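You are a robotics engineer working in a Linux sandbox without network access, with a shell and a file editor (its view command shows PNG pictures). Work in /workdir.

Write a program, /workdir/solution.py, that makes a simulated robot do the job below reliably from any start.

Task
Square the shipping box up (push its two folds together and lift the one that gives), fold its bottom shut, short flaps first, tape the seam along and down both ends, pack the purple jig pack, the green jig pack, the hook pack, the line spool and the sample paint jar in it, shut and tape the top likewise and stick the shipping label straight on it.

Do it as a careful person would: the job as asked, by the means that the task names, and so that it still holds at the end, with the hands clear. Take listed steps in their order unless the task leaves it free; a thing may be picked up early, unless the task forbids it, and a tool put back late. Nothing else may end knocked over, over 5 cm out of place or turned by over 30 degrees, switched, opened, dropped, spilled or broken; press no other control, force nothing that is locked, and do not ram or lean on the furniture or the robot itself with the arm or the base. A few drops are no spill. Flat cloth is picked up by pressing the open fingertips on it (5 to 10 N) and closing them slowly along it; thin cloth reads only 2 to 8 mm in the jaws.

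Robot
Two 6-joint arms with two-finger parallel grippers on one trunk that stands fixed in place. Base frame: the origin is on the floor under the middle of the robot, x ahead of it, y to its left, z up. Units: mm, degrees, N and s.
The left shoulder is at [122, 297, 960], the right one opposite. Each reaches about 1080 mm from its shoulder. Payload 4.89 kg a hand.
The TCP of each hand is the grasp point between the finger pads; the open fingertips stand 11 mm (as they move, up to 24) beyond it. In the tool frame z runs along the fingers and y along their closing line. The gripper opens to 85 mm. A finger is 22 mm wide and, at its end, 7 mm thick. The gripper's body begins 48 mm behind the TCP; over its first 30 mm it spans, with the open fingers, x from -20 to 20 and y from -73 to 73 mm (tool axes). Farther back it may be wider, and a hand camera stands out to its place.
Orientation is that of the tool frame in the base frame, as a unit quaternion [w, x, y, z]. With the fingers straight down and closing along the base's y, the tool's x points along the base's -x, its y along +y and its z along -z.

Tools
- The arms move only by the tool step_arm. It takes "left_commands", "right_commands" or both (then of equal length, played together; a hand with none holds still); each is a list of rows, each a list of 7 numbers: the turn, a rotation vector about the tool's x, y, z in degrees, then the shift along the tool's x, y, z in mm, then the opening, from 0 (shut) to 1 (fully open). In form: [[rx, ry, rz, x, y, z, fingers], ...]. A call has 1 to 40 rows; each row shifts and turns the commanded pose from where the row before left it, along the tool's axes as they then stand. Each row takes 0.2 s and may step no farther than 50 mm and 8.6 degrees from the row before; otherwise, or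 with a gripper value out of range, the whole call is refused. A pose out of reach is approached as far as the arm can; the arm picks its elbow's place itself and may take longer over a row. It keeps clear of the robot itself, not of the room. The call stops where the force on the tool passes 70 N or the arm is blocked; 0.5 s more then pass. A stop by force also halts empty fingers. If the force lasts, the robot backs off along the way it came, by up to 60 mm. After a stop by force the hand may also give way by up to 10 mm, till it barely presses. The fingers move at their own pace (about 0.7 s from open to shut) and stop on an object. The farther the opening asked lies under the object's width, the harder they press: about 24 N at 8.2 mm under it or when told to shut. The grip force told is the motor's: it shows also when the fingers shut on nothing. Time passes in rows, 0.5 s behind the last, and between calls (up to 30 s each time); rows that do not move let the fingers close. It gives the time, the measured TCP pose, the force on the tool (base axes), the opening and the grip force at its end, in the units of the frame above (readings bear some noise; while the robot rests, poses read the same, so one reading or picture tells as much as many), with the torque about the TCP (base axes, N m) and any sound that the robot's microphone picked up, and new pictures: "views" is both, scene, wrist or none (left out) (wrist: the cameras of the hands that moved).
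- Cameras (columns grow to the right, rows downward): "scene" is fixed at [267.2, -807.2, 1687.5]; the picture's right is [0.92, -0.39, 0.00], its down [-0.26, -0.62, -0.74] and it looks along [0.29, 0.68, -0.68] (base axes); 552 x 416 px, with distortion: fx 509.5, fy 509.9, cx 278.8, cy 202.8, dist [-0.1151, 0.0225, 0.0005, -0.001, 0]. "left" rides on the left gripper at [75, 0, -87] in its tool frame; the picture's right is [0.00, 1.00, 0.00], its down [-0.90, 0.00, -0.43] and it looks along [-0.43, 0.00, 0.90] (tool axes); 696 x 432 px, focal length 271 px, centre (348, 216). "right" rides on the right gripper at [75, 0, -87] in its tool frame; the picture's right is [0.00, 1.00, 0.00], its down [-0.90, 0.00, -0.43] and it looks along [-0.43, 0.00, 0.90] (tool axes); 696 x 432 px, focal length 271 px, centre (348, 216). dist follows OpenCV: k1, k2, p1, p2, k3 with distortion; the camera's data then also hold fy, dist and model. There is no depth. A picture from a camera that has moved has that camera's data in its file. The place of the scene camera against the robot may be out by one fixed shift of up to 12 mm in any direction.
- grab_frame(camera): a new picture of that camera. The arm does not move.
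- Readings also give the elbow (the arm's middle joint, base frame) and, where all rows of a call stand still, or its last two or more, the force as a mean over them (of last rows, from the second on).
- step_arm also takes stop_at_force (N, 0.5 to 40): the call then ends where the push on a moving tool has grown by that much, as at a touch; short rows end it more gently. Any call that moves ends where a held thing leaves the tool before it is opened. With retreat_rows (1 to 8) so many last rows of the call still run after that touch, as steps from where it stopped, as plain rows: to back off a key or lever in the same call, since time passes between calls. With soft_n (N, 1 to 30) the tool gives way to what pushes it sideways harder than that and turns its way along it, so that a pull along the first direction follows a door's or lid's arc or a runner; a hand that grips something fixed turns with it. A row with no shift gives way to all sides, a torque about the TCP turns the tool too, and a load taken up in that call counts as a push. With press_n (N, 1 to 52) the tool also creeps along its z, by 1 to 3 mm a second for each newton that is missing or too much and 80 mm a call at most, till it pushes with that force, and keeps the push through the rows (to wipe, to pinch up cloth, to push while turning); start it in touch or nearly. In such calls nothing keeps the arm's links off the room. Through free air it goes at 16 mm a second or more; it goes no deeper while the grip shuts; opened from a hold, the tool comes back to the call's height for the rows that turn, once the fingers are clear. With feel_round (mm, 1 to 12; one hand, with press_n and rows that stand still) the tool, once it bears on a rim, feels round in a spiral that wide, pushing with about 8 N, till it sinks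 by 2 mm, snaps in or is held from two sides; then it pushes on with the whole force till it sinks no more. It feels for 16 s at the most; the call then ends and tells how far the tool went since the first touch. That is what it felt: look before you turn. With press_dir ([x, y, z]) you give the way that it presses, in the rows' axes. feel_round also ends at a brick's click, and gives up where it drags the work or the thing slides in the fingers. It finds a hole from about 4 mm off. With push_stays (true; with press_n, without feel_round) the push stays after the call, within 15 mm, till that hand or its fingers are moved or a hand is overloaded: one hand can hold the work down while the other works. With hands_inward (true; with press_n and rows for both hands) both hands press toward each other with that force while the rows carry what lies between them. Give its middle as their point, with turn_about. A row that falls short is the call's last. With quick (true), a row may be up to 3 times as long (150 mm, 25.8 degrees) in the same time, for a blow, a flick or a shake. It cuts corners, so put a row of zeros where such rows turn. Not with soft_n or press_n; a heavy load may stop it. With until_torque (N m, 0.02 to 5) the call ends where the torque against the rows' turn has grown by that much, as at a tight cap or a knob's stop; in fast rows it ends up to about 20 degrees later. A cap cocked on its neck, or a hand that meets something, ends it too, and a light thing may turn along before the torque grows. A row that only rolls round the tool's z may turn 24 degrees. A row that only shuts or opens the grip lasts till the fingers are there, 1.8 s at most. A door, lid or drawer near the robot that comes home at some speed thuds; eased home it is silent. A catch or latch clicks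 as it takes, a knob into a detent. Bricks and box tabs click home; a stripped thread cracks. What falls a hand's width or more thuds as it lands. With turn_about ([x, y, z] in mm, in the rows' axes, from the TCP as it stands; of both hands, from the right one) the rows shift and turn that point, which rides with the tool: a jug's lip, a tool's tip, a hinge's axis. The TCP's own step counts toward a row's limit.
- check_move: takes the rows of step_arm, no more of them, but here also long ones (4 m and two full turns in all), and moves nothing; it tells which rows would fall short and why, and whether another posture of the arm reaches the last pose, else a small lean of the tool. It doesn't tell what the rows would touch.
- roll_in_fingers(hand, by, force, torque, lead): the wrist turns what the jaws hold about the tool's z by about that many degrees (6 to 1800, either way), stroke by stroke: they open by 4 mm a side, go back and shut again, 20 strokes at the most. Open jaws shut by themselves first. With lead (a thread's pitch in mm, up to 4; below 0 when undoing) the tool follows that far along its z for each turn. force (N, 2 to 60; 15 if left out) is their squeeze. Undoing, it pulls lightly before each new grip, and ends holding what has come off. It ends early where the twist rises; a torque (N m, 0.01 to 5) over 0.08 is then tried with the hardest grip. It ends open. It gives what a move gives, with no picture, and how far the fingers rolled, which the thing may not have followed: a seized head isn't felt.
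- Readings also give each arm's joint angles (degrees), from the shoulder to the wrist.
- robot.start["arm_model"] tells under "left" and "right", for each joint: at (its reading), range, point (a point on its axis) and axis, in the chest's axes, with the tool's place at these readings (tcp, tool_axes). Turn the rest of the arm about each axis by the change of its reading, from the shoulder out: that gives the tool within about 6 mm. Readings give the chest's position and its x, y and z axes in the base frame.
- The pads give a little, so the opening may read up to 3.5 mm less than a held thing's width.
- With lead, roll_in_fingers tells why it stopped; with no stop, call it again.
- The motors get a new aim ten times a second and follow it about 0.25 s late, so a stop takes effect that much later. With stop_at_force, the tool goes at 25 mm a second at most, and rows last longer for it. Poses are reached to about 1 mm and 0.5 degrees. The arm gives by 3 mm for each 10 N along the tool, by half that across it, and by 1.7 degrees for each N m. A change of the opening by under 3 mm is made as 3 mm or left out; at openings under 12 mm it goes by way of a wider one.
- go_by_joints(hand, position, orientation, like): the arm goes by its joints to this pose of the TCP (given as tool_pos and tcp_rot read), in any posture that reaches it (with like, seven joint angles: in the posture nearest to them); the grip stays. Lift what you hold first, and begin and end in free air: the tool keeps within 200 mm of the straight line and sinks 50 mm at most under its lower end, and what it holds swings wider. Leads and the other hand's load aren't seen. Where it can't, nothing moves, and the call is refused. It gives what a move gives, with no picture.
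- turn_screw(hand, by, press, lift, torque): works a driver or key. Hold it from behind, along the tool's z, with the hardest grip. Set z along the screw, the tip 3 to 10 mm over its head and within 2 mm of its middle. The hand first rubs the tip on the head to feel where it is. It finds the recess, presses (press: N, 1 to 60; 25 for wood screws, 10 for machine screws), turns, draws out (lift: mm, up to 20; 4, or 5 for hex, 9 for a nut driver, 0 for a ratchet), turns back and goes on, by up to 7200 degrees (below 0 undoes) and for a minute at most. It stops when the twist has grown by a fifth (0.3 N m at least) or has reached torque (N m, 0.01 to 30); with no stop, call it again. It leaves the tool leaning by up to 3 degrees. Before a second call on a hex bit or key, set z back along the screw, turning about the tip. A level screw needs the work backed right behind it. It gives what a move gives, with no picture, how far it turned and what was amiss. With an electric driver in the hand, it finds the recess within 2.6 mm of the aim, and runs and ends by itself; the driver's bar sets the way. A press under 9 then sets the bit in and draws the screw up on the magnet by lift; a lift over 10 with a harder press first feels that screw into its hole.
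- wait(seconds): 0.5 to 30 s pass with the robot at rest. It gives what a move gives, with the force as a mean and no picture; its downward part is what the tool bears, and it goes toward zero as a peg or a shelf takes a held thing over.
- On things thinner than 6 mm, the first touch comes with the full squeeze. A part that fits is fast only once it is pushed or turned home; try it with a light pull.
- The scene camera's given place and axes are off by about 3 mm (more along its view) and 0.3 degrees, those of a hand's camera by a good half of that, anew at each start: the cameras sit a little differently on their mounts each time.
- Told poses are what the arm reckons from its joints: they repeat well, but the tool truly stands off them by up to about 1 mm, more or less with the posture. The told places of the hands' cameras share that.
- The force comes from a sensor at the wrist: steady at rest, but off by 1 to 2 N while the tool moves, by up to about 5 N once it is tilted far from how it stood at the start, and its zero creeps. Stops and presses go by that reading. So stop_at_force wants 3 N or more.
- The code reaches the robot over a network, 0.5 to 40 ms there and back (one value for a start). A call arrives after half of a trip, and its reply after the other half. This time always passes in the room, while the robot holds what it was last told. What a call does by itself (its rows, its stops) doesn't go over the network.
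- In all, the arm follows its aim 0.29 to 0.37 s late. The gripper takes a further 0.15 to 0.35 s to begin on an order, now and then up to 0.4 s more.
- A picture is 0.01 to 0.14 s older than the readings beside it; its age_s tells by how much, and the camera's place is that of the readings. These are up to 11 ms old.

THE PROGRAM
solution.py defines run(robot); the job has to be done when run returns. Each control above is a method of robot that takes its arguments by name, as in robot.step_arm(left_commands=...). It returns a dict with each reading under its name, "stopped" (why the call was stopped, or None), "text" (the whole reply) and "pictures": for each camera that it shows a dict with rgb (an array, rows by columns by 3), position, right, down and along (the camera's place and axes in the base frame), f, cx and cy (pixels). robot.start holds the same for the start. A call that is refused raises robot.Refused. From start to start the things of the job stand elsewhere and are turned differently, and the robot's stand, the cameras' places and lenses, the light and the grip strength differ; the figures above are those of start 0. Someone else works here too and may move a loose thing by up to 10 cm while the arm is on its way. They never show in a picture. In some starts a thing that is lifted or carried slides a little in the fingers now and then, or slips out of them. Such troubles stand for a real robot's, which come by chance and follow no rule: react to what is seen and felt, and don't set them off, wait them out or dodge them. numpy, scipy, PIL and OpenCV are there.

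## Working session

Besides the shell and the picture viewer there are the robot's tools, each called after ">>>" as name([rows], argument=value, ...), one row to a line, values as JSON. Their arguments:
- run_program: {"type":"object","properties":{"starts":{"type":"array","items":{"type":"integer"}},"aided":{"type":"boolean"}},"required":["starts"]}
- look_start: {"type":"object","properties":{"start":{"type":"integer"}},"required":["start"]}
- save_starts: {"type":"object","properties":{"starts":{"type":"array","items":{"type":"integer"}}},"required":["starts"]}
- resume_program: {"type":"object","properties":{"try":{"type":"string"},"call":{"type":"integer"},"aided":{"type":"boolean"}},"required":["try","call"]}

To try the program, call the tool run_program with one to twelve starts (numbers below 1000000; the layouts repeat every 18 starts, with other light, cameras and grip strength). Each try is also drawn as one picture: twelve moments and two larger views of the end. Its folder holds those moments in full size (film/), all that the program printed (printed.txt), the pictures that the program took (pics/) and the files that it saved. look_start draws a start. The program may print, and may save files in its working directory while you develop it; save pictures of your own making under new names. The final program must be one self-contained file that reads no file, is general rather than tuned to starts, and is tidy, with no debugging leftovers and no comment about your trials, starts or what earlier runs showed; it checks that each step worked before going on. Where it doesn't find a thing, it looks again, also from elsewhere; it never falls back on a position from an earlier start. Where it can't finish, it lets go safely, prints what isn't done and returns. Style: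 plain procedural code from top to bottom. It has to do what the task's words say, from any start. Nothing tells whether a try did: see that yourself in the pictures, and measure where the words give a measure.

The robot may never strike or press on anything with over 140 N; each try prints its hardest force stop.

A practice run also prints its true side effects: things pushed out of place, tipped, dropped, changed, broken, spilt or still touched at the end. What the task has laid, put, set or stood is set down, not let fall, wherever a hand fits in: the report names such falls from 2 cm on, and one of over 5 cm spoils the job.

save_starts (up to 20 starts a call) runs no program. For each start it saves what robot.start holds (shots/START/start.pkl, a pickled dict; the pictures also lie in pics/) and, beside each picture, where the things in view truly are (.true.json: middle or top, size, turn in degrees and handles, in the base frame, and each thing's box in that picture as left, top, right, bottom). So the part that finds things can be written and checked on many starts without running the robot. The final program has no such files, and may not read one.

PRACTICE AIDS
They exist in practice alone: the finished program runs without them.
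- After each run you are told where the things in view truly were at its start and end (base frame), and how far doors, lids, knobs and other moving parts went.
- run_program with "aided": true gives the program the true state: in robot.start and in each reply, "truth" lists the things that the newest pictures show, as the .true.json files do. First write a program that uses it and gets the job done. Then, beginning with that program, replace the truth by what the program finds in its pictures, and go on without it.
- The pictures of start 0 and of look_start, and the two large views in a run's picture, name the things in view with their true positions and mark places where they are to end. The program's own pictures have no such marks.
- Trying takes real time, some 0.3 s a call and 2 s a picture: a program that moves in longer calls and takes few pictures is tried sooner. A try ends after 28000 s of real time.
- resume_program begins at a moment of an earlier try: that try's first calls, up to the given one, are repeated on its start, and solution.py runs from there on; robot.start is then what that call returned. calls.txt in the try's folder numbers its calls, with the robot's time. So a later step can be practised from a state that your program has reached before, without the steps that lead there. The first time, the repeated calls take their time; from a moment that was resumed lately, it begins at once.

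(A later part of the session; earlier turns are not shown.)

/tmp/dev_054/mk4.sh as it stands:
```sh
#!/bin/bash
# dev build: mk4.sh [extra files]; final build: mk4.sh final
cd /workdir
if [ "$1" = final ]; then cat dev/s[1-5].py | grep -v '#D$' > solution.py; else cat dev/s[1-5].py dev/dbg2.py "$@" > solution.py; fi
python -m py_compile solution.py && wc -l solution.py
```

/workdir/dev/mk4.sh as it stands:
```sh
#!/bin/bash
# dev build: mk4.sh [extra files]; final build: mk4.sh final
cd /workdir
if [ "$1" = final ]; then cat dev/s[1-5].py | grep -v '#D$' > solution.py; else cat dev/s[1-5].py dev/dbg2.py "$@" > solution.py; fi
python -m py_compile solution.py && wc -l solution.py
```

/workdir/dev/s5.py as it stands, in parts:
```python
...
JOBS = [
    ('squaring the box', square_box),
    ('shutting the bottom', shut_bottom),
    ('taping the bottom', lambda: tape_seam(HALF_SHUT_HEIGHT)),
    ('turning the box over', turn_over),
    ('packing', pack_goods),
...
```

```bash
cd /workdir && cat dev/s2.py dev/s5.py
```

```text
# ---------------------------------------------------------------- seeing
# A shape is a list of convex parts, each its corners (in the thing's frame) and the colours it shows.

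COLOURS = {  # least and most hue, least saturation
    'red': (-20, 13, 0.5), 'card': (24, 41, 0.28), 'tape': (22, 38, 0.56), 'yellow': (41, 66, 0.45),
    'green': (70, 105, 0.36), 'blue': (206, 238, 0.31), 'purple': (245, 300, 0.28),
}
FINGER_GREY = vec(1.06, 1, 0.93)  # red, green and blue of the fingers under the light that these hues are for
VIEWPOINTS = {'left': [(720, 480, 1060), (720, 340, 1060), (760, 640, 1040), (640, 520, 1060)],
              'right': [(740, -190, 1060), (760, -340, 1040), (720, -90, 1060), (620, -230, 1060)]}


def block(length, width, height, at=(0, 0, 0)):
    return vec(*at) + [(x * length / 2, y * width / 2, z * height) for x in (-1, 1) for y in (-1, 1) for z in (0, 1)]


def drum(diameter, height, at=(0, 0, 0)):
    return vec(*at) + [(diameter / 2 * cos(a), diameter / 2 * sin(a), z) for a in range(0, 360, 20) for z in (0, height)]


def white_balance(picture):
    """The gains that take off a camera's colour cast, by the dark fingers at the foot of its picture."""
    rgb = np.float32(picture['rgb'])
    pixels = cv2.blur(rgb[-len(rgb) // 5:], (5, 5)).reshape(-1, 3)
    brightness = pixels.sum(axis=1)
    low, high = np.percentile(brightness, (10, 40))
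    grey = pixels[(low <= brightness) & (brightness <= high)].mean(axis=0)
    return (FINGER_GREY * grey[1] / grey) ** 0.8


def look(hand):
    """A new picture of a hand's camera, with a mask for each colour."""
    reply = bot['robot'].grab_frame(camera=hand)
    bot['truth'] = reply.get('truth', [])  #D
    view = dict(reply['pictures'][hand])
    smooth = cv2.GaussianBlur(np.float32(view['rgb'] * bot['gains'][hand] / 255), (0, 0), 0.7)
    hue, saturation, value = cv2.split(cv2.cvtColor(smooth, cv2.COLOR_RGB2HSV))
    for name, (low, high, least) in COLOURS.items():
        view[name] = ((hue - low) % 360 < high - low) & (saturation > least) & (value > 0.13)
    view['white'] = (saturation < 0.45) & (value > 0.58) & ~view['card']
    view['saturation'] = saturation * (value > 0.13)
    view['axes'] = np.column_stack([view['right'], view['down'], view['along']])
    return view


def project(view, points):
    seen = (points - view['position']) @ view['axes']
    return np.float32(view['f'] * seen[..., :2] / np.maximum(seen[..., 2:], 10) + (view['cx'] - 0.5, view['cy'] - 0.5))


def sample(view, layer, points):
    return cv2.remap(np.float32(view[layer]), np.array(project(view, points), ndmin=3), None, cv2.INTER_LINEAR)


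def blobs(view, colour, z):
    """Where the largest patches of a colour lie over the table, if they are at the height `z`."""
    mask = cv2.morphologyEx(np.uint8(view[colour]), cv2.MORPH_CLOSE, np.ones((7, 7)))
    _, _, stats, middles = cv2.connectedComponentsWithStats(mask)
    points = []
    for area, (u, v) in sorted(zip(stats[1:, cv2.CC_STAT_AREA], middles[1:].tolist()), reverse=True):
        ray = view['axes'] @ vec(u - view['cx'], v - view['cy'], view['f'])
        point = view['position'] + ray * (z - view['position'][2]) / min(ray[2], -1)
        if area > 40 and 520 < point[0] < 1200 and abs(point[1]) < 950:
            points.append(point)
    return points[:4]


def outline(view, corners):
    """Spots along the silhouette of a convex body, and the way out of it in the picture at each."""
    hull = cv2.convexHull(project(view, corners), returnPoints=False).ravel()
    loop = corners[[*hull, hull[0]]]
    way = np.r_[0, np.cumsum(np.linalg.norm(np.diff(loop, axis=0), axis=1))]
    at = (np.arange(64) + 0.5) * way[-1] / 64
    spots = np.column_stack([np.interp(at, way, column) for column in loop.T])
    sides = np.diff(project(view, loop), axis=0)[np.searchsorted(way, at) - 1]
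    return spots, sides[:, ::-1] * np.float32([1, -1]) / (np.linalg.norm(sides, axis=1, keepdims=True) + 1e-6)


def match(view, shape, guess, span, swing, step=6):
    """Shift and turn a shape on the level till its outline lies on its colours' edges. Gives a score up to 1 and the pose."""
    point, axes = guess
    size = max(np.linalg.norm(corners[:, :2], axis=1).max() for corners, _ in shape)
    masks = [np.float32(np.any([view[colour] for colour in colours], axis=0)) for _, colours in shape]
    while True:
        blur = max(0.9, 0.5 * step * view['f'] / np.linalg.norm(point - view['position']))
        soft = [cv2.GaussianBlur(mask, (0, 0), blur) for mask in masks]
        grid = step * np.arange(-(span // step), span // step + 1)
        shifts = np.array([(x, y, 0) for x in grid for y in grid])
        turn = np.degrees(step / size)
        trials = []
        for yaw in turn * np.arange(-(swing // turn), swing // turn + 1):
            scores = 0
            for (corners, _), mask in zip(shape, soft):
                spots, outward = outline(view, point + corners @ (rot(Z, yaw) @ axes).T)
                pixels = project(view, spots + shifts[:, None])
                inner, outer = (cv2.remap(mask, np.float32(pixels + side * 1.7 * blur * outward), None, cv2.INTER_LINEAR,
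                                          borderMode=cv2.BORDER_REPLICATE) for side in (-1, 1))
                scores += (inner - outer).mean(axis=1) / len(shape)
            trials.append((scores.max(), yaw, scores.argmax()))
        score, yaw, best = max(trials)
        point, axes = point + shifts[best], rot(Z, yaw) @ axes
        if step < 1:
            return score, (point, axes)
        span, swing, step = 1.7 * step, min(swing, 1.7 * turn), step / 3


def find(hand, what, spot):
    """Look over the hand's side of the table, from one place after another, till `spot` gives something."""
    for point in VIEWPOINTS[hand]:
        fingers(**{hand: 1})
        travel(**{hand: [raised(hand, 980), (vec(*point), DOWN)]})
        found = spot(look(hand))
        if found:
            return found
    raise Trouble(f'the {what} is not to be seen')


def box_shape(height, skew=0):
    corners = np.vstack([block(246, 176, height - 5), block(236, 186, height - 2)])
    return [(corners + np.outer(corners[:, 1], sin(skew) * X), ('card',))]


def spot_box(view, height, span, least=0.4):
    """Note where the standing box is, if it shows. It may be a little out of square."""
    _, rough = match(view, box_shape(height), known['box'], span, span / 4, 9)
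    score, box = max((match(view, box_shape(height + more, skew), rough, 9, 4, 2.7)
                      for more in (-4, -2, 0, 2, 4) for skew in (-2.3, 0, 2.3)), key=lambda found: found[0])
    SEEN('shipping box inside', score, box, view, box_shape(height))  #D
    if score > least:
        known['box'] = box
    return score > least


def find_box(height):
    """Look at the standing box with the left hand. Gives the frame in the middle of its top, and the picture."""
    for offset in ((-70, 120), (-90, 20), (-160, 70)):
        fingers(left=1)
        travel(left=[raised('left', TABLE + height + 60), (known['box'][0] + (*offset, height + 150), DOWN)])
        view = look('left')
        if spot_box(view, height, 110):
            return shifted(known['box'], height * Z), view
    raise Trouble('the box is not to be seen')


# ---------------------------------------------------------------- packing

GOODS = {  # the hand on its side of the table, its colour and its shape
    'purple jig pack': ('left', 'purple', [(block(95, 50, 28), ('purple', 'white'))]),
    'green jig pack': ('left', 'green', [(block(95, 50, 28), ('green', 'white'))]),
    'hook pack': ('right', 'yellow', [(block(70, 42, 24), ('yellow', 'white'))]),
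    'line spool': ('right', 'blue', [(drum(54, 24), ('blue', 'white'))]),
    'sample paint jar': ('left', 'red', [(drum(48, 55), ('red', 'white')), (drum(48, 14, (0, 0, 41)), ('red',))]),
}
STACKS, CORNERS = [(33, -18), (-33, -18)], [(33, 52), (-33, 52)]  # where the TCP can go in the box
HAND_SPOTS = np.array([(x, side * y, z) for x, y, z in ((0, 45, 0), (15, 68, -45), (-15, 68, -45), (95, 15, -90), (-60, 15, -90))
                       for side in (-1, 1)])


def resting(shape, axes):
    """A shape turned onto another of its sides."""
    body = shape[0][0] @ axes.T
    foot = vec(*body.mean(axis=0)[:2], body[:, 2].min())
    return [(corners @ axes.T - foot, colours) for corners, colours in shape]


def spot_good(view, name):
    """The pose and the size of one of the goods as it lies outside the box."""
    _, colour, shape = GOODS[name]
    sides = [np.eye(3), rot(X, 90), rot(Z, 90) @ rot(Y, 90)][:3 if len(shape[0][0]) == 8 else 2]
    best, found = 0.38, None
    for point in blobs(view, colour, TABLE + 25):
        for number, side in enumerate(sides):
            lying = resting(shape, side)
            score, pose = match(view, lying, on_table(*point[:2]), 30, 180)
            LOG(f'{score:.2f}') if score > 0.3 else 0  #D
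            if score - 0.06 * number > best and room([pose[0] + 20 * Z]) > 0:
                best, found = score - 0.06 * number, (pose, np.ptp(lying[0][0], axis=0))
                known['shape'] = lying  #D
    SEEN(name, best, found and found[0], view, known.get('shape'))  #D
    return found


def room(points):
    """How far these points keep from the box and from the label feeder."""
    tall = (known['box'], vec(125, 95, 190)), (shifted(known['label'], known['label'][1] @ (6 * X)), vec(75, 62, 80))
    return min((np.abs((points - point) @ axes) - half).max(axis=1).min() for (point, axes), half in tall)


def hand_spots(pose):
    return pose[0] + HAND_SPOTS @ pose[1].T


def handiest(hand, poses):
    """The pose that leaves the hand most room and suits the arm best."""
    def merit(pose):
        reach = wrist(hand, at_height(pose, 990)[0], pose[1][:, 2])[1]
        roll = abs(wrist_roll(hand, pose))
        return min(room(hand_spots(pose)), 25) + 3 * min(reach, 0) - 0.05 * roll - 100 * (roll > 168)

    return max(poses, key=merit)


def plan_packing(thing, size, levels):
    """Choose the place in the box and the grip in the thing's frame. Gives also the poses that take it so."""
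    length, width, height = size
    places = sorted(STACKS, key=levels.get) + (CORNERS if length < 75 else [])
    place = next((place for place in places if levels[place] + height < 80), None)
    if place is None:
        raise Trouble('there is no room left in the box')
    if place in CORNERS:
        held = max(28, height - 12) * Z, DOWN @ rot(Y, -22)
    else:
        held = vec(-10 if length > 75 else 0, 0, max(24, height - 12)), DOWN
    yaws = range(0, 360, 20 if abs(length - width) < 2 else 180)
    return place, held, [within(turned(thing, yaw), held) for yaw in yaws]


def reach_round(hand, take, size):
    """Lower the open hand round a thing. Where something is in its way, gives on which side."""
    tightest = min(hand_spots(take), key=lambda spot: room([spot]))
    if room([tightest]) < 0:
        return tightest - take[0]
    fingers(**{hand: (size[1] + 22) / 85})
    travel(**{hand: at_height(take, TABLE + size[2] + 45)}, step=20)
    free = torque(hand)
    if go(hand, take, step=5, stop_at_force=6) and tool(hand)[0][2] > take[0][2] + 6:
        nudge(hand, -2 * Z)
        side = np.cross(Z, torque(hand) - free)
        LOG(f'touch {force(hand).round()} {(100 * side).round()}\n')  #D
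        nudge(hand, 70 * Z)
        return side


def slide_aside(hand, thing, size, side):
    """Draw a thing over the table with the fingertips, away from that side."""
    on_top = handiest(hand, [within(turned(thing, yaw), ((size[2] + SHUT_TIP) * Z, DOWN)) for yaw in range(0, 360, 30)])
    fingers(**{hand: 0})
    travel(**{hand: [shifted(on_top, 70 * Z), shifted(on_top, 15 * Z)]})
    free = force(hand)
    go(hand, shifted(on_top, -4 * Z), step=4, stop_at_force=4)
    press(hand, -Z, 5, free, 3)
    nudge(hand, -28 * unit(side * (X + Y) + 1e-6 * X), step=5)
    nudge(hand, 40 * Z)


def take_good(name, levels):
    hand = GOODS[name][0]
    thing, size = find(hand, name, lambda view: spot_good(view, name))
    for _ in range(7):
        over = shifted(handiest(hand, plan_packing(thing, size, levels)[2]), 100 * Z)
        fingers(**{hand: 1})
        travel(**{hand: [raised(hand, 970), at_height(over, 970), over] if not close_to(aim(hand), over, 15, 90) else over})
        found = spot_good(look(hand), name)
        if found is None:
            raise Trouble(f'the {name} was lost from sight')
        thing, size = found
        place, held, takes = plan_packing(thing, size, levels)
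        take = min(takes, key=lambda pose: np.linalg.norm(turn_between(pose[1], over[1])))
        if close_to(shifted(take, 100 * Z), over, 15, 15):
            side = reach_round(hand, take, size)
            if side is None:
                pinch(hand, name, size[1], size[1] - 4)  # a full grip would crush a pack
                return place, held, size
            LOG(f'slide {side.round()}\n')  #D
            slide_aside(hand, thing, size, side)
    raise Trouble(f'the hand finds no room round the {name}')


def lay_in_box(name, levels):
    hand = GOODS[name][0]
    place, held, (_, width, height) = take_good(name, levels)
    take = aim(hand)
    point, axes = within(known['box'], (vec(*place, 0), rot(Z, 90 if place in CORNERS else -90)))
    put = point + held[0][2] * Z, axes @ held[1]
    inside = shifted(put, 85 * Z)
    outside = shifted(put, known['box'][1] @ vec(-max(0, place[0]), 0, HALF_SHUT_HEIGHT + 24))
    lifted = at_height(take, outside[0][2])
    travel(**{hand: [lifted, outside]}, step=30)
    go(hand, inside, step=20)
    if go(hand, shifted(put, -2 * Z), step=4, stop_at_force=4):
        LOG(f'first {tool(hand)[0][2] - put[0][2] + height:.0f}')  #D
        go(hand, shifted(put, -2 * Z), step=3, stop_at_force=6)  # on past a mere graze
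    levels[place] = tool(hand)[0][2] - put[0][2] + height
    LOG(f'{name} {place} level {levels[place]:.0f} {force(hand).round()} gap {gap(hand)}\n')  #D
    if levels[place] > 84:
        travel(**{hand: [raised(hand, inside[0][2]), outside, lifted, shifted(take, 20 * Z)]}, step=25)
        go(hand, take, step=4, stop_at_force=4)
        raise Trouble(f'something is in the way of the {name}')
    grip(**{hand: (width + 10) / 85})
    go(hand, [inside, outside], step=25)


def shows_in_box(view, colour):
    """How many square millimetres of a colour show inside the open box."""
    view['patches'] = cv2.erode(np.uint8(view[colour]), np.ones((3, 3)))  # without the fringes between other colours
    spots = np.array([(x, y, 60) for x in range(-114, 115, 2) for y in range(-84, 85, 2)])
    return 4 * sample(view, 'patches', known['box'][0] + spots @ known['box'][1].T).sum()


def in_box(name):
    hand, colour, _ = GOODS[name]
    fingers(**{hand: 1})
    over = within(known['box'], (vec(-10, -18, HALF_SHUT_HEIGHT + 45), rot(Z, -90) @ DOWN))
    travel(**{hand: [raised(hand, over[0][2]), over]})
    area = shows_in_box(look(hand), colour)
    LOG(f'area {area:.0f}\n')  #D
    return area > 90


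def pack(name, levels):
    hand = GOODS[name][0]
    for _ in range(5):
        try:
            lay_in_box(name, levels)
            why = f'the {name} is not to be seen in the box'
        except Trouble as trouble:
            why = trouble
            back_off(hand)
        if in_box(name):
            return
        print(f'Trying again, as {why}.')
        park(*HANDS)
        find_box(HALF_SHUT_HEIGHT)
        park('left')
    raise Trouble(f'the {name} could not be put in the box')


def pack_goods():
    persist(lambda: bring_to_workplace(HALF_SHUT_HEIGHT), ['left'])
    known['label'] = find('left', 'label', spot_label)
    levels = dict.fromkeys(STACKS + CORNERS, 8)
    for name, (hand, _, _) in GOODS.items():
        park(*(other for other in HANDS if other != hand))
        pack(name, levels)
    tb('packed', 'left')  #D


# ---------------------------------------------------------------- labelling
# A label's frame lies in its middle, with x from the barcode end to the other.

FEEDER_HEIGHT = 75


def label_shape(height):
    return [(block(130, 92, 0, (0, 0, height)), ('white',))]


def spot_label(view):
    """The frame on the table under the label on its feeder."""
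    score, label = match(view, label_shape(FEEDER_HEIGHT), on_table(890, 510), 190, 50, 8)
    SEEN('shipping label', score, label, view, label_shape(FEEDER_HEIGHT))  #D
    return label if score > 0.45 else None


def label_grip(label, slope, ahead=0, up=0):
    """The left hand's pinch on the label's near end, with the fingers sloping down."""
    return within(label, touching(vec(ahead - 50, 0, up), rot(Y, slope) @ frame(X, Y), (0, 0, SHUT_TIP)))


def take_label():
    label = find('left', 'label', spot_label)
    for _ in range(4):
        travel(left=within(label, (vec(-45, 0, FEEDER_HEIGHT + 115), rot(Y, -10) @ DOWN)))
        before, label = label, spot_label(look('left'))
        if label is None:
            break
        if close_to(before, label, 15, 4):
            label = shifted(label, FEEDER_HEIGHT * Z)
            fingers(left=0.25)
            travel(left=[label_grip(label, 20, -70, 110), label_grip(label, 20, -30)])
            if go('left', label_grip(label, 20), step=5, stop_at_force=8):
                raise Trouble('a finger ran into the label feeder')
            grip(left=0)
            peel = [label_grip(label, 20, ahead, up) for ahead, up in ((-2, 15), (-15, 45), (-40, 110))]
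            go('left', peel, step=8)
            lab('peeled')  #D
            view = look('left')
            spots = label[0] + np.array([(x, y, 0) for x in range(-30, 51, 10) for y in range(-35, 36, 10)]) @ label[1].T
            LOG(f'white {sample(view, "white", spots).mean():.2f}\n')  #D
            if sample(view, 'white', spots).mean() > 0.5:
                raise Trouble('the label stayed on its feeder')
            return
    raise Trouble('the label was lost from sight')


def stick_label():
    def dab(along, z, tip=SHUT_TIP):
        return within(place, touching(vec(along, 0, z), rot(Y, -8) @ DOWN, (0, 0, tip)))

    def hold(z):
        return within(place, touching(vec(20, 0, z), rot(X, 20) @ rot(Z, 80) @ DOWN, (0, 0, SHUT_TIP)))

    top, _ = find_box(SHUT_HEIGHT)
    place = shifted(top, top[1] @ (-43 * Y))
    persist(take_label, ['left'])
    travel(left=[label_grip(place, 20, 28, 115), label_grip(place, 20, 28, 80)], step=25)
    go('left', [label_grip(place, *way) for way in ((20, 28, 70), (22, 11, 47), (27, 3, 27), (32, 2, 16))], step=5)
    lab('laid')  #D
    fingers(right=0)
    travel(right=[shifted(hold(60), vec(0, -120, 60)), hold(40), hold(8)])
    free = force('right')
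    go('right', hold(-1), step=4)
    press('right', -Z, 8, free, 2.5)
    fingers(left=0.17)
    go('left', label_grip(place, 32, 2, 19))
    go('left', [label_grip(place, 32, -30, 26), label_grip(place, 32, -100, 70)], step=6)
    lab('out')  #D
    go('right', hold(30))
    park('left')
    for opening, tip in ((0, SHUT_TIP), (0.7, 18)):
        fingers(right=opening)
        for along in (50, 17, -17, -50):
            go('right', [dab(along, 20, tip), dab(along, -3, tip)], step=8)
            LOG(f'{force("right")[2] - free[2]:.0f}')  #D
            go('right', dab(along, 20, tip))
    park('right')
    top, view = find_box(SHUT_HEIGHT)
    wanted = shifted(known['box'], top[1] @ (-43 * Y))
    score, label = match(view, label_shape(SHUT_HEIGHT), wanted, 40, 20)
    SEEN('shipping label', score, label, view, label_shape(SHUT_HEIGHT))  #D
    if score < 0.3 or not close_to(label, wanted, 20, 5):
        raise Trouble('the label does not lie straight on the box')


# ---------------------------------------------------------------- the job

JOBS = [
    ('squaring the box', square_box),
    ('shutting the bottom', shut_bottom),
    ('taping the bottom', lambda: tape_seam(HALF_SHUT_HEIGHT)),
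    ('turning the box over', turn_over),
    ('packing', pack_goods),
    ('shutting the top', shut_top),
    ('taping the top', lambda: tape_seam(SHUT_HEIGHT)),
    ('labelling', stick_label),
]


def let_go():
    """Set down what the hands still hold, and draw them back."""
    try:
        for hand in list(bot['holding']):
            go(hand, at_height(aim(hand), TABLE + 20), step=5, stop_at_force=4)
        back_off(*HANDS)
    except (Trouble, bot['robot'].Refused) as trouble:
        print(f'The hands could not be drawn back, as {trouble}.')


def run(robot):
    connect(robot)
    for number, (_, job) in enumerate(JOBS):
        if SKIP(number): continue  #D
        try:
            job()
        except (Trouble, robot.Refused) as trouble:
            print(f'Stopped, as {trouble}. Not done: {", ".join(name for name, _ in JOBS[number:])}.')
            tb('stopped', 'left')  #D
            let_go()
            return
    park(*HANDS)
    print('The box is packed, taped and labelled.')
```

```bash
cd /workdir && cat dev/dbg2.py dev/rep.sh dev/ed.py; ls runs | tail -20; cat dev/sq.py
```

```text
np.set_printoptions(precision=0, suppress=True, linewidth=200)
FIRST=0
import builtins
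def print(*a,**k):
    with open('log.txt','a') as f: builtins.print(*a,**k,file=f)
    if str(a[0]).startswith(('Trying','Stopped','The ')): builtins.print(f'{bot["reply"]["time_s"]:.0f}s',*a)
def SETUP(): pass
def SKIP(n):
    if n==FIRST: SETUP()
    if n>=FIRST: print(f'== {n} t={bot["reply"]["time_s"]} ')
    return n<FIRST
def LOG(s): print(s,end='' if s.endswith('\n') else ' ')
def TRACE(r):
    import sys
    f=sys._getframe(2)
    while f.f_code.co_name in('move','go','travel','nudge','grip','park','both','<lambda>','find','press','fingers','pinch'): f=f.f_back
    o=f'{r["time_s"]:.1f} {f.f_code.co_name}:{f.f_lineno}'
    for h in HANDS:
        a=bot['sent'].get(h,aim(h)); t=tool(h)
        o+=f' | {t[0].round().astype(int).tolist()} d{(t[0]-a[0]).round(1).tolist()} a{np.linalg.norm(turn_between(a[1],t[1])):.1f} F{force(h).round().astype(int).tolist()} T{np.linalg.norm(torque(h)):.1f} o{gap(h):.1f} g{r[h+"_grip_force"]:.0f}'.replace(', ',',')
    o+=' '+' / '.join(l for l in r['text'].split('\n') if l.strip() and not l.startswith(('left_','right_','chest','time','left joints','right joints','stops so','hardest')))[:260]
    with open('trace.txt','a') as f: f.write(o+'\n')
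def DEBUG(r):
    TRACE(r)
    o=[l for l in r['text'].split('\n') if not l.startswith(('left_','right_','chest','time','heard','left joints','right joints','stops so')) and l.strip() and 'as much as was asked' not in l]
    o=[l.split('; the commanded')[0] for l in o if l not in bot.setdefault('told',set())]
    bot['told']=bot.get('told',set())|{l for l in o if l.startswith('hardest')}
    o=[l for l in o if 'left the tool' not in l or bot['holding']]
    if 'thud' in r['text']: o.append('THUD')
    if o: print(f'  !{r["time_s"]}',' / '.join(o)[:200])
def truth(cam):
    if 'truth' not in bot['robot'].start: return {}
    return {t['name']:t for t in bot['robot'].grab_frame(camera=cam).get('truth',[])}
def tb(tag,cam=None):
    T=truth(cam) if cam else {}; o=[]
    for n,t in sorted(T.items()):
        if n=='shipping box inside': o.append(f"in{[round(v) for v in t['top']]}y{t['yaw']:.0f}")
        elif n=='shipping box': o.append(f"fw{[round(v) for v in t['centre']]}")
        elif 'flap' in n and abs(t['now'])>2.5: w=n.split(); o.append(f"{w[2][0]}{w[3][0].upper()}:{t['now']:.0f}")
        elif 'wall' in n and not any(x.startswith('th') for x in o): o.append(f"th:{180-t['now'] if 'back' in n else t['now']:.0f}")
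    F=lambda h:f"{h[0]}{force(h).round().astype(int).tolist()}o{gap(h):.0f}".replace(' ','')
    print(tag,f"t={bot['reply']['time_s']:.0f}",F('left'),F('right'),' '.join(o))
def lab(tag):
    t=truth('left').get('shipping label'); print(tag,t and (t['centre'],t['yaw'],t['tilt']),gap('left'))
def SEEN(name,score,pose,view,shape):
    if pose is None: print(f'[{name}: none {score:.2f}]'); return
    yaw=np.degrees(np.arctan2(pose[1][1,0],pose[1][0,0])); T=bot.get('truth',[]); e=''; p=pose[0]; dy=0
    if name=='flat': p=p+pose[1]@vec(0,90,0); name='shipping box'; dy=90
    if 'label' in name: dy=90
    if 'gun' in name: p=p-pose[1]@vec(39,9,0)
    ts=[t for t in T if name.endswith(t['name'])]
    if ts:
        t=min(ts,key=lambda t:np.linalg.norm(p[:2]-t.get('centre',t.get('top'))[:2])); e=f" err {(p[:2]-t.get('centre',t.get('top'))[:2]).round()} {(yaw-t['yaw']+dy+90)%180-90:.1f}"
    print(f'[{name[-10:]} {score:.2f} {p[:2].round()} {yaw:.0f}{e}]')
    im=view['rgb'][...,::-1].copy()
    for corners,_ in shape: cv2.polylines(im,[np.int32(cv2.convexHull(project(view,pose[0]+corners@pose[1].T))*16)],True,(255,255,0),1,cv2.LINE_AA,4)
    bot['n']=bot.get('n',0)+1; cv2.imwrite(f'seen_{bot["n"]:02d}_{name[-6:].replace(" ","")}.jpg',im)
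def HUB(tag):
    v=look('right'); m=v['red'].copy(); m[170:]=0; r,c=np.nonzero(m)
    if len(r): print(f'hub {tag} {c.mean():.0f},{np.percentile(r,99):.0f} n{len(r)} gap {gap("right")}')
def KEEP(name,view,top,lines):
    im=view['rgb'][...,::-1].copy()
    for l in lines:
        for u,v in project(view,top[0]+l[[0,-1]]@top[1].T): cv2.circle(im,(int(u+.5),int(v+.5)),1,(255,255,0),-1)
    bot['n']=bot.get('n',0)+1; cv2.imwrite(f'seen_{bot["n"]:02d}_{name}.jpg',im)
def RESUMED():
    bot['gains']=dict(left=np.ones(3),right=np.ones(3))
    return bot['reply']['time_s']>0
#!/bin/bash
# short report of dev logs
for d in "$@"; do echo "#### $d"; grep -h "  !\|Trying\|Stopped\|tape shares\|level\|rips\|white\|^slide\|touch\|^squeeze held\|^squeezed" $d/log.txt | grep -v "left the tool" | sed 's/ t=[0-9]*//; s/^[-0-9.@ ]*rips/rips/; s/(.*) level/L/; s/ jig pack\| pack\| paint jar//; s/ n[0-9]* gap.*//' | cut -c1-110 | tr '\n' '|'; echo; tail -2 $d/log.txt | head -1; done
def sub(f,a,b):
    f='/workdir/dev/'+f; s=open(f).read(); assert s.count(a)==1,(f,a,s.count(a)); open(f,'w').write(s.replace(a,b))
def between(f,a,b,new):
    f='/workdir/dev/'+f; s=open(f).read(); assert s.count(a)==1,(f,a,s.count(a)); i=s.index(a); j=s.index(b,i+1); open(f,'w').write(s[:i]+new+s[j:])
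065_start204
065_start205
065_start208
065_start214
067_start540
067_start544
067_start545
067_start548
067_start552
067_start553
067_start555
067_start557
069_start552
069_start555
069_start559
069_start560
069_start564
069_start565
069_start568
069_start574
def square(xc,yl,xw,yl2,top=80):
    def rp(P,R=DOWN): return tipat(P,R,(0,7,24))
    def lp(P,R=DOWN): return tipat(P,R,(0,-7,24))
    yr=yl-420
    S['open']['left']=0;S['open']['right']=0
    go(right=rp([xc,yr-15,850]),left=lp([xc,yl+15,850]))
    go(right=rp([xc,yr-15,741.5]),left=lp([xc,yl+15,741.5]),step=20)
    go(right=rp([xc,yr-3,741.5]),left=lp([xc,yl+3,741.5]))
    go(right=rp([xc,yr+10,741.5]),left=lp([xc,yl-14,741.5]),step=2)
    shift('right',[0,0,18],step=3)
    go(right=rp([xc,yr+2,775]),left=lp([xc,yl,741.5]),step=3)
    def arc(t,y,x,r=180,dz=-12,R=DOWN):
        t=np.radians(t); return rp([x,y-240-r*np.cos(t)-2*np.sin(t),743+r*np.sin(t)+dz],R)
    def f1(f):
        x=xc+(xw-xc)*f; y=yl+(yl2-yl)*f
        return lp([x,y,741.5+7*f],rot(X,-36*f)@DOWN),arc(14+36*f,y,x,180-10*f,-12*(1-f),rot(X,40*f)@DOWN)
    both(f1,16)
    R=rot(X,40)@DOWN
    play({'right':[arc(t,yl2,xw,170,0,R) for t in np.arange(53,top+1,3)]})
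```

```bash
cd /workdir && cat > dev/x2.py <<'E'
JOBS[1:]=[]
PARK0=park
E
dev/mk4.sh dev/x2.py; cat runs/069_start568/log.txt; cat runs/067_start552/log.txt | head -30; tail -15 runs/069_start568/calls.txt | cut -c1-250
```

```text
1324 solution.py
== 0 t=0.0 
[ipping box 0.55 [823. 241.] 0]
slid t=15 l[0,4,5]o0 r[0,-1,0]o0 
seated t=17 l[0,-2,2]o0 r[0,1,0]o0 
squeezed t=20 l[-3,31,5]o0 r[2,-29,2]o0 
lifted t=24 l[0,6,4]o0 r[1,-5,-1]o0 
open t=30 l[1,2,0]o0 r[0,1,0]o0 
open t=33 l[0,3,4]o0 r[0,3,0]o0 
gripped t=51 l[-1,-2,0]o4 r[-1,0,2]o4 
both t=80 l[0,-2,0]o4 r[-1,1,6]o4 
down t=86 l[0,4,4]o4 r[1,2,12]o4 
LAG
Stopped, as a hand fell short of its aim. Not done: squaring the box, shutting the bottom, taping the bottom, turning the box over, packing, shutting the top, taping the top, labelling.
stopped t=89 l[0,0,0]o34 r[0,0,0]o34 
  !92.2 left hand out of reach, approached as far as the arm can: row 3 (row 3: joint 3 at its end (1 is at the shoulder); short by 11.0 mm and 0.0 degrees)
LAG
LAG
== 0 t=0.0 
[ipping box 0.59 [821. 287.] 0]
slid t=16 l[0,4,4]o0 r[0,-1,1]o0 
seated t=18 l[-1,1,1]o0 r[0,1,0]o0 
squeezed t=20 l[-4,30,5]o0 r[1,-29,4]o0 
lifted t=24 l[-1,5,3]o0 r[0,-5,-1]o0 
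open t=31 l[0,2,0]o0 r[1,-2,0]o0 
open t=33 l[-1,2,4]o0 r[1,0,0]o0 
gripped t=51 l[0,2,-3]o4 r[0,-4,1]o4 
both t=80 l[-1,0,-2]o4 r[0,-1,0]o4 
down t=86 l[-2,-2,18]o4 r[2,-3,8]o4 
Stopped, as the left hand fell short by 9 mm. Not done: squaring the box, shutting the bottom, taping the bottom, turning the box over, packing, shutting the top, taping the top, labelling.
stopped t=89 l[-1,0,0]o34 r[0,0,0]o34 
  !91.0 left hand out of reach, approached as far as the arm can: row 3 (row 3: joint 3 at its end (1 is at the shoulder); short by 10.0 mm and 0.0 degrees)
  !91.8 left hand out of reach, approached as far as the arm can: row 1 (row 1: joint 3 at its end (1 is at the shoulder); short by 9.0 mm and 0.0 degrees)
The hands could not be drawn back, as the left hand fell short by 41 mm.
29 74.9 s wait
30 77.3 s step_arm
31 78.9 s step_arm
32 80.3 s step_arm
33 84.8 s step_arm
34 86.0 s step_arm
35 87.9 s step_arm
36 89.4 s wait
37 90.7 s step_arm
38 92.2 s step_arm
39 93.7 s wait
40 94.9 s step_arm
41 96.3 s step_arm
42 97.8 s wait
43 99.1 s step_arm
```

>>> run_program(starts=[568,552,560,565])

```text
start 568: the program ran to its end; ended at 97 s after 41 calls; force stops 0; side effects: none; picture: runs/070_start568/film.png
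truly, at the start (base frame, mm): jig pack middle [703.0, 550.0, 754.0], turned 163.0 degrees; shipping box inside top [784.0, 240.0, 833.0], turned -90.0 degrees; jig pack middle [729.0, 415.0, 754.0], turned -174.0 degrees; hook pack middle [792.0, -103.0, 752.0], turned 177.0 degrees; line spool middle [708.0, -309.0, 752.0], turned 118.0 degrees; sample paint jar middle [802.0, 652.0, 767.0], turned -165.0 degrees; shipping label middle [843.0, 487.0, 815.0], turned -84.0 degrees; shipping box right bottom flap middle [737.0, 30.0, 745.0], turned to -0.0 degrees (shut 90.0, open 0.0); shipping box back bottom flap middle [733.0, 60.0, 752.0], turned to 0.0 degrees (shut 90.0, open 0.0); label feeder middle [861.0, 489.0, 777.0], turned -84.0 degrees; shipping box back wall middle [824.0, 60.0, 752.0], turned to 178.0 degrees (shut 90.0, open 0.0); shipping box left bottom flap middle [737.0, 270.0, 749.0], turned to 0.0 degrees (shut 90.0, open 0.0)
truly, at the end (base frame, mm): shipping box middle [667.0, 172.0, 876.0], turned -90.0 degrees; jig pack middle [703.0, 550.0, 754.0], turned 163.0 degrees; shipping box inside top [759.0, 173.0, 916.0], turned -90.0 degrees; jig pack middle [729.0, 415.0, 754.0], turned -174.0 degrees; hook pack middle [793.0, -110.0, 752.0], turned 180.0 degrees; line spool middle [708.0, -309.0, 752.0], turned 118.0 degrees; sample paint jar middle [802.0, 652.0, 767.0], turned -165.0 degrees; shipping label middle [843.0, 487.0, 815.0], turned -84.0 degrees; shipping box right bottom flap middle [760.0, 50.0, 964.0], turned to 0.0 degrees (shut 90.0, open 0.0); shipping box left bottom flap middle [758.0, 293.0, 964.0], turned to -0.1 degrees (shut 90.0, open 0.0); shipping box front bottom flap middle [667.0, 172.0, 968.0],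 turned to 0.3 degrees (shut 90.0, open 0.0); shipping box back bottom flap middle [851.0, 171.0, 968.0], turned to 0.0 degrees (shut 90.0, open 0.0); shipping box right wall middle [760.0, 50.0, 876.0], turned to 89.2 degrees (shut 90.0, open 0.0); shipping box left wall middle [758.0, 293.0, 876.0], turned to 89.2 degrees (shut 90.0, open 0.0); shipping box back wall middle [851.0, 171.0, 876.0], turned to 90.8 degrees (shut 90.0, open 0.0); shipping box right top flap middle [760.0, 50.0, 789.0], turned to -0.0 degrees (shut 90.0, open 0.0)
truly, parts that move: shipping box right bottom flap turns from 90 (shut) to 0 (open) degrees: -0 at the start, -0 to -0 on the way, 0 at the end; shipping box back bottom flap turns from 90 (shut) to 0 (open) degrees: 0 at the start, 0 to 0 on the way, 0 at the end; shipping box back wall turns from 90 (shut) to 0 (open) degrees: 178 at the start, 46.8 to 178 on the way, 90.8 at the end; shipping box left bottom flap turns from 90 (shut) to 0 (open) degrees: 0 at the start, -0.4 to 0.7 on the way, -0.1 at the end; shipping box left wall turns from 90 (shut) to 0 (open) degrees: 2 at the start, 2 to 133.2 on the way, 89.2 at the end; shipping box front bottom flap turns from 90 (shut) to 0 (open) degrees: 0 at the start, 0 to 0.3 on the way, 0.3 at the end; shipping box left top flap turns from 90 (shut) to 0 (open) degrees: 0 at the start, 0 to 0 on the way, 0 at the end; shipping box front top flap turns from 90 (shut) to 0 (open) degrees: 0 at the start, 0 to 0.6 on the way, 0.6 at the end
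90s Stopped, as a hand fell short of its aim. Not done: squaring the box.

start 552: the program ran to its end; ended at 94 s after 37 calls; force stops 0; side effects: none; picture: runs/070_start552/film.png
truly, at the start (base frame, mm): shipping box middle [824.0, 290.0, 742.0], turned -90.0 degrees; jig pack middle [781.0, 545.0, 754.0], turned 3.0 degrees; shipping box inside top [784.0, 290.0, 833.0], turned -90.0 degrees; jig pack middle [714.0, 460.0, 754.0], turned 1.0 degrees; hook pack middle [716.0, -120.0, 752.0], turned -93.0 degrees; line spool middle [756.0, -245.0, 752.0], turned 71.0 degrees; sample paint jar middle [787.0, 657.0, 767.0], turned -110.0 degrees; shipping label middle [942.0, 517.0, 815.0], turned -76.0 degrees; shipping box right bottom flap middle [737.0, 80.0, 745.0], turned to -0.0 degrees (shut 90.0, open 0.0); shipping box back bottom flap middle [733.0, 110.0, 752.0], turned to 0.0 degrees (shut 90.0, open 0.0); shipping box left bottom flap middle [737.0, 320.0, 749.0], turned to 0.0 degrees (shut 90.0, open 0.0); shipping box front bottom flap middle [733.0, 290.0, 742.0], turned to 0.0 degrees (shut 90.0, open 0.0); shipping box back wall middle [824.0, 110.0, 752.0], turned to 178.0 degrees (shut 90.0, open 0.0); shipping box left wall middle [824.0, 320.0, 749.0], turned to 2.0 degrees (shut 90.0, open 0.0)
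truly, at the end (base frame, mm): shipping box middle [668.0, 172.0, 876.0], turned -90.0 degrees; jig pack middle [781.0, 545.0, 754.0], turned 3.0 degrees; jig pack middle [714.0, 460.0, 754.0], turned 1.0 degrees; hook pack middle [716.0, -120.0, 752.0], turned -93.0 degrees; line spool middle [756.0, -245.0, 752.0], turned 71.0 degrees; sample paint jar middle [787.0, 657.0, 767.0], turned -110.0 degrees; shipping label middle [942.0, 517.0, 815.0], turned -76.0 degrees; shipping box left bottom flap middle [760.0, 293.0, 964.0], turned to 0.2 degrees (shut 90.0, open 0.0); shipping box left wall middle [760.0, 293.0, 876.0], turned to 90.0 degrees (shut 90.0, open 0.0); shipping box right bottom flap middle [760.0, 50.0, 964.0], turned to 0.1 degrees (shut 90.0, open 0.0); shipping box front bottom flap middle [668.0, 172.0, 968.0], turned to 0.3 degrees (shut 90.0, open 0.0); shipping box right wall middle [760.0, 50.0, 876.0], turned to 90.0 degrees (shut 90.0, open 0.0); shipping box left top flap middle [760.0, 293.0, 789.0], turned to 0.0 degrees (shut 90.0, open 0.0); shipping box back bottom flap middle [852.0, 172.0, 968.0], turned to 0.0 degrees (shut 90.0, open 0.0); shipping box right top flap middle [760.0, 50.0, 789.0], turned to -0.0 degrees (shut 90.0, open 0.0); shipping box front top flap middle [668.0, 172.0, 785.0], turned to 0.5 degrees (shut 90.0, open 0.0)
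truly, parts that move: shipping box right bottom flap turns from 90 (shut) to 0 (open) degrees: -0 at the start, -0 to 0.1 on the way, 0.1 at the end; shipping box back bottom flap turns from 90 (shut) to 0 (open) degrees: 0 at the start, 0 to 0 on the way, 0 at the end; shipping box left bottom flap turns from 90 (shut) to 0 (open) degrees: 0 at the start, -0.3 to 0.2 on the way, 0.2 at the end; shipping box front bottom flap turns from 90 (shut) to 0 (open) degrees: 0 at the start, 0 to 0.3 on the way, 0.3 at the end; shipping box back wall turns from 90 (shut) to 0 (open) degrees: 178 at the start, 46.8 to 178 on the way, 90 at the end; shipping box left wall turns from 90 (shut) to 0 (open) degrees: 2 at the start, 2 to 133.2 on the way, 90 at the end; shipping box left top flap turns from 90 (shut) to 0 (open) degrees: 0 at the start, 0 to 0 on the way, 0 at the end; shipping box front top flap turns from 90 (shut) to 0 (open) degrees: 0 at the start, 0 to 0.5 on the way, 0.5 at the end
94s The box is packed, taped and labelled.

start 560: the program ran to its end; ended at 94 s after 37 calls; force stops 0; side effects: none; picture: runs/070_start560/film.png
truly, at the start (base frame, mm): shipping box middle [774.0, 240.0, 742.0], turned -90.0 degrees; jig pack middle [678.0, 467.0, 754.0], turned 28.0 degrees; shipping box inside top [734.0, 240.0, 833.0], turned -90.0 degrees; jig pack middle [813.0, 642.0, 754.0], turned 81.0 degrees; hook pack middle [719.0, -104.0, 752.0], turned 116.0 degrees; line spool middle [735.0, -250.0, 752.0], turned -3.0 degrees; sample paint jar middle [702.0, 561.0, 767.0], turned -33.0 degrees; shipping label middle [830.0, 459.0, 815.0], turned -102.0 degrees; shipping box back bottom flap middle [683.0, 60.0, 752.0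], turned to 0.0 degrees (shut 90.0, open 0.0); shipping box back wall middle [774.0, 60.0, 752.0], turned to 178.0 degrees (shut 90.0, open 0.0); shipping box left bottom flap middle [687.0, 270.0, 749.0], turned to 0.0 degrees (shut 90.0, open 0.0); label feeder middle [848.0, 455.0, 777.0], turned -102.0 degrees; shipping box front bottom flap middle [683.0, 240.0, 742.0], turned to 0.0 degrees (shut 90.0, open 0.0); shipping box left wall middle [774.0, 270.0, 749.0], turned to 2.0 degrees (shut 90.0, open 0.0); shipping box back top flap middle [865.0, 60.0, 752.0], turned to 0.0 degrees (shut 90.0, open 0.0); shipping box left top flap middle [861.0, 270.0, 749.0], turned to 0.0 degrees (shut 90.0, open 0.0)
truly, at the end (base frame, mm): shipping box middle [666.0, 173.0, 876.0], turned -90.0 degrees; jig pack middle [678.0, 467.0, 754.0], turned 28.0 degrees; shipping box inside top [757.0, 174.0, 916.0], turned -90.0 degrees; jig pack middle [813.0, 642.0, 754.0], turned 81.0 degrees; hook pack middle [717.0, -125.0, 752.0], turned 114.0 degrees; line spool middle [735.0, -250.0, 752.0], turned -3.0 degrees; sample paint jar middle [702.0, 561.0, 767.0], turned -33.0 degrees; shipping label middle [830.0, 459.0, 815.0], turned -102.0 degrees; shipping box left bottom flap middle [757.0, 296.0, 964.0], turned to -0.5 degrees (shut 90.0, open 0.0); shipping box left wall middle [757.0, 295.0, 876.0], turned to 89.5 degrees (shut 90.0, open 0.0); shipping box right bottom flap middle [758.0, 53.0, 964.0], turned to 1.4 degrees (shut 90.0, open 0.0); shipping box front bottom flap middle [666.0, 173.0, 968.0], turned to 1.1 degrees (shut 90.0, open 0.0); shipping box right wall middle [759.0, 52.0, 876.0], turned to 89.5 degrees (shut 90.0, open 0.0); shipping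 box left top flap middle [757.0, 295.0, 789.0], turned to 0.0 degrees (shut 90.0, open 0.0); label feeder middle [848.0, 455.0, 777.0], turned -102.0 degrees; shipping box back bottom flap middle [849.0, 174.0, 968.0], turned to 0.0 degrees (shut 90.0, open 0.0)
truly, parts that move: shipping box back bottom flap turns from 90 (shut) to 0 (open) degrees: 0 at the start, 0 to 0 on the way, 0 at the end; shipping box back wall turns from 90 (shut) to 0 (open) degrees: 178 at the start, 45.9 to 178 on the way, 90.5 at the end; shipping box left bottom flap turns from 90 (shut) to 0 (open) degrees: 0 at the start, -0.9 to 0 on the way, -0.5 at the end; shipping box front bottom flap turns from 90 (shut) to 0 (open) degrees: 0 at the start, 0 to 1.1 on the way, 1.1 at the end; shipping box left wall turns from 90 (shut) to 0 (open) degrees: 2 at the start, 2 to 134.1 on the way, 89.5 at the end; shipping box back top flap turns from 90 (shut) to 0 (open) degrees: 0 at the start, 0 to 0 on the way, 0 at the end; shipping box left top flap turns from 90 (shut) to 0 (open) degrees: 0 at the start, 0 to 0 on the way, 0 at the end; shipping box front top flap turns from 90 (shut) to 0 (open) degrees: 0 at the start, 0 to 0.5 on the way, 0.5 at the end
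94s The box is packed, taped and labelled.

start 565: the program ran to its end; ended at 94 s after 37 calls; force stops 0; side effects: none; picture: runs/070_start565/film.png
truly, at the start (base frame, mm): shipping box middle [824.0, 240.0, 742.0], turned -90.0 degrees; jig pack middle [775.0, 557.0, 754.0], turned 19.0 degrees; shipping box inside top [784.0, 240.0, 833.0], turned -90.0 degrees; jig pack middle [775.0, 453.0, 754.0], turned -9.0 degrees; hook pack middle [734.0, -102.0, 752.0], turned -10.0 degrees; line spool middle [711.0, -179.0, 752.0], turned -164.0 degrees; sample paint jar middle [853.0, 691.0, 767.0], turned -116.0 degrees; shipping label middle [915.0, 456.0, 815.0], turned -91.0 degrees; shipping box back bottom flap middle [733.0, 60.0, 752.0], turned to 0.0 degrees (shut 90.0, open 0.0); shipping box right bottom flap middle [737.0, 30.0, 745.0], turned to -0.0 degrees (shut 90.0, open 0.0); shipping box back wall middle [824.0, 60.0, 752.0], turned to 178.0 degrees (shut 90.0, open 0.0); shipping box left bottom flap middle [737.0, 270.0, 749.0], turned to 0.0 degrees (shut 90.0, open 0.0)
truly, at the end (base frame, mm): shipping box middle [668.0, 173.0, 876.0], turned -90.0 degrees; jig pack middle [775.0, 557.0, 754.0], turned 19.0 degrees; jig pack middle [775.0, 453.0, 754.0], turned -9.0 degrees; hook pack middle [735.0, -106.0, 752.0], turned -4.0 degrees; line spool middle [711.0, -179.0, 752.0], turned -164.0 degrees; sample paint jar middle [853.0, 691.0, 767.0], turned -116.0 degrees; shipping label middle [915.0, 456.0, 815.0], turned -91.0 degrees; shipping box left bottom flap middle [760.0, 294.0, 964.0], turned to 0.4 degrees (shut 90.0, open 0.0); shipping box left wall middle [760.0, 295.0, 876.0], turned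 to 90.0 degrees (shut 90.0, open 0.0); shipping box right bottom flap middle [759.0, 51.0, 964.0], turned to -0.5 degrees (shut 90.0, open 0.0); shipping box front bottom flap middle [668.0, 173.0, 968.0], turned to 0.7 degrees (shut 90.0, open 0.0); shipping box right wall middle [760.0, 51.0, 876.0], turned to 90.0 degrees (shut 90.0, open 0.0); shipping box left top flap middle [760.0, 295.0, 789.0], turned to 0.0 degrees (shut 90.0, open 0.0); shipping box back bottom flap middle [851.0, 173.0, 968.0], turned to 0.0 degrees (shut 90.0, open 0.0); shipping box right top flap middle [759.0, 51.0, 789.0], turned to -0.0 degrees (shut 90.0, open 0.0); shipping box front top flap middle [668.0, 173.0, 785.0], turned to 0.7 degrees (shut 90.0, open 0.0)
truly, parts that move: shipping box back bottom flap turns from 90 (shut) to 0 (open) degrees: 0 at the start, 0 to 0 on the way, 0 at the end; shipping box right bottom flap turns from 90 (shut) to 0 (open) degrees: -0 at the start, -0.5 to -0 on the way, -0.5 at the end; shipping box back wall turns from 90 (shut) to 0 (open) degrees: 178 at the start, 46.5 to 178 on the way, 90 at the end; shipping box left bottom flap turns from 90 (shut) to 0 (open) degrees: 0 at the start, -0.3 to 0.4 on the way, 0.4 at the end; shipping box left wall turns from 90 (shut) to 0 (open) degrees: 2 at the start, 2 to 133.5 on the way, 90 at the end; shipping box front bottom flap turns from 90 (shut) to 0 (open) degrees: 0 at the start, 0 to 0.7 on the way, 0.7 at the end; shipping box left top flap turns from 90 (shut) to 0 (open) degrees: 0 at the start, 0 to 0 on the way, 0 at the end; shipping box front top flap turns from 90 (shut) to 0 (open) degrees: 0 at the start, 0 to 0.8 on the way, 0.7 at the end
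94s The box is packed, taped and labelled.
```

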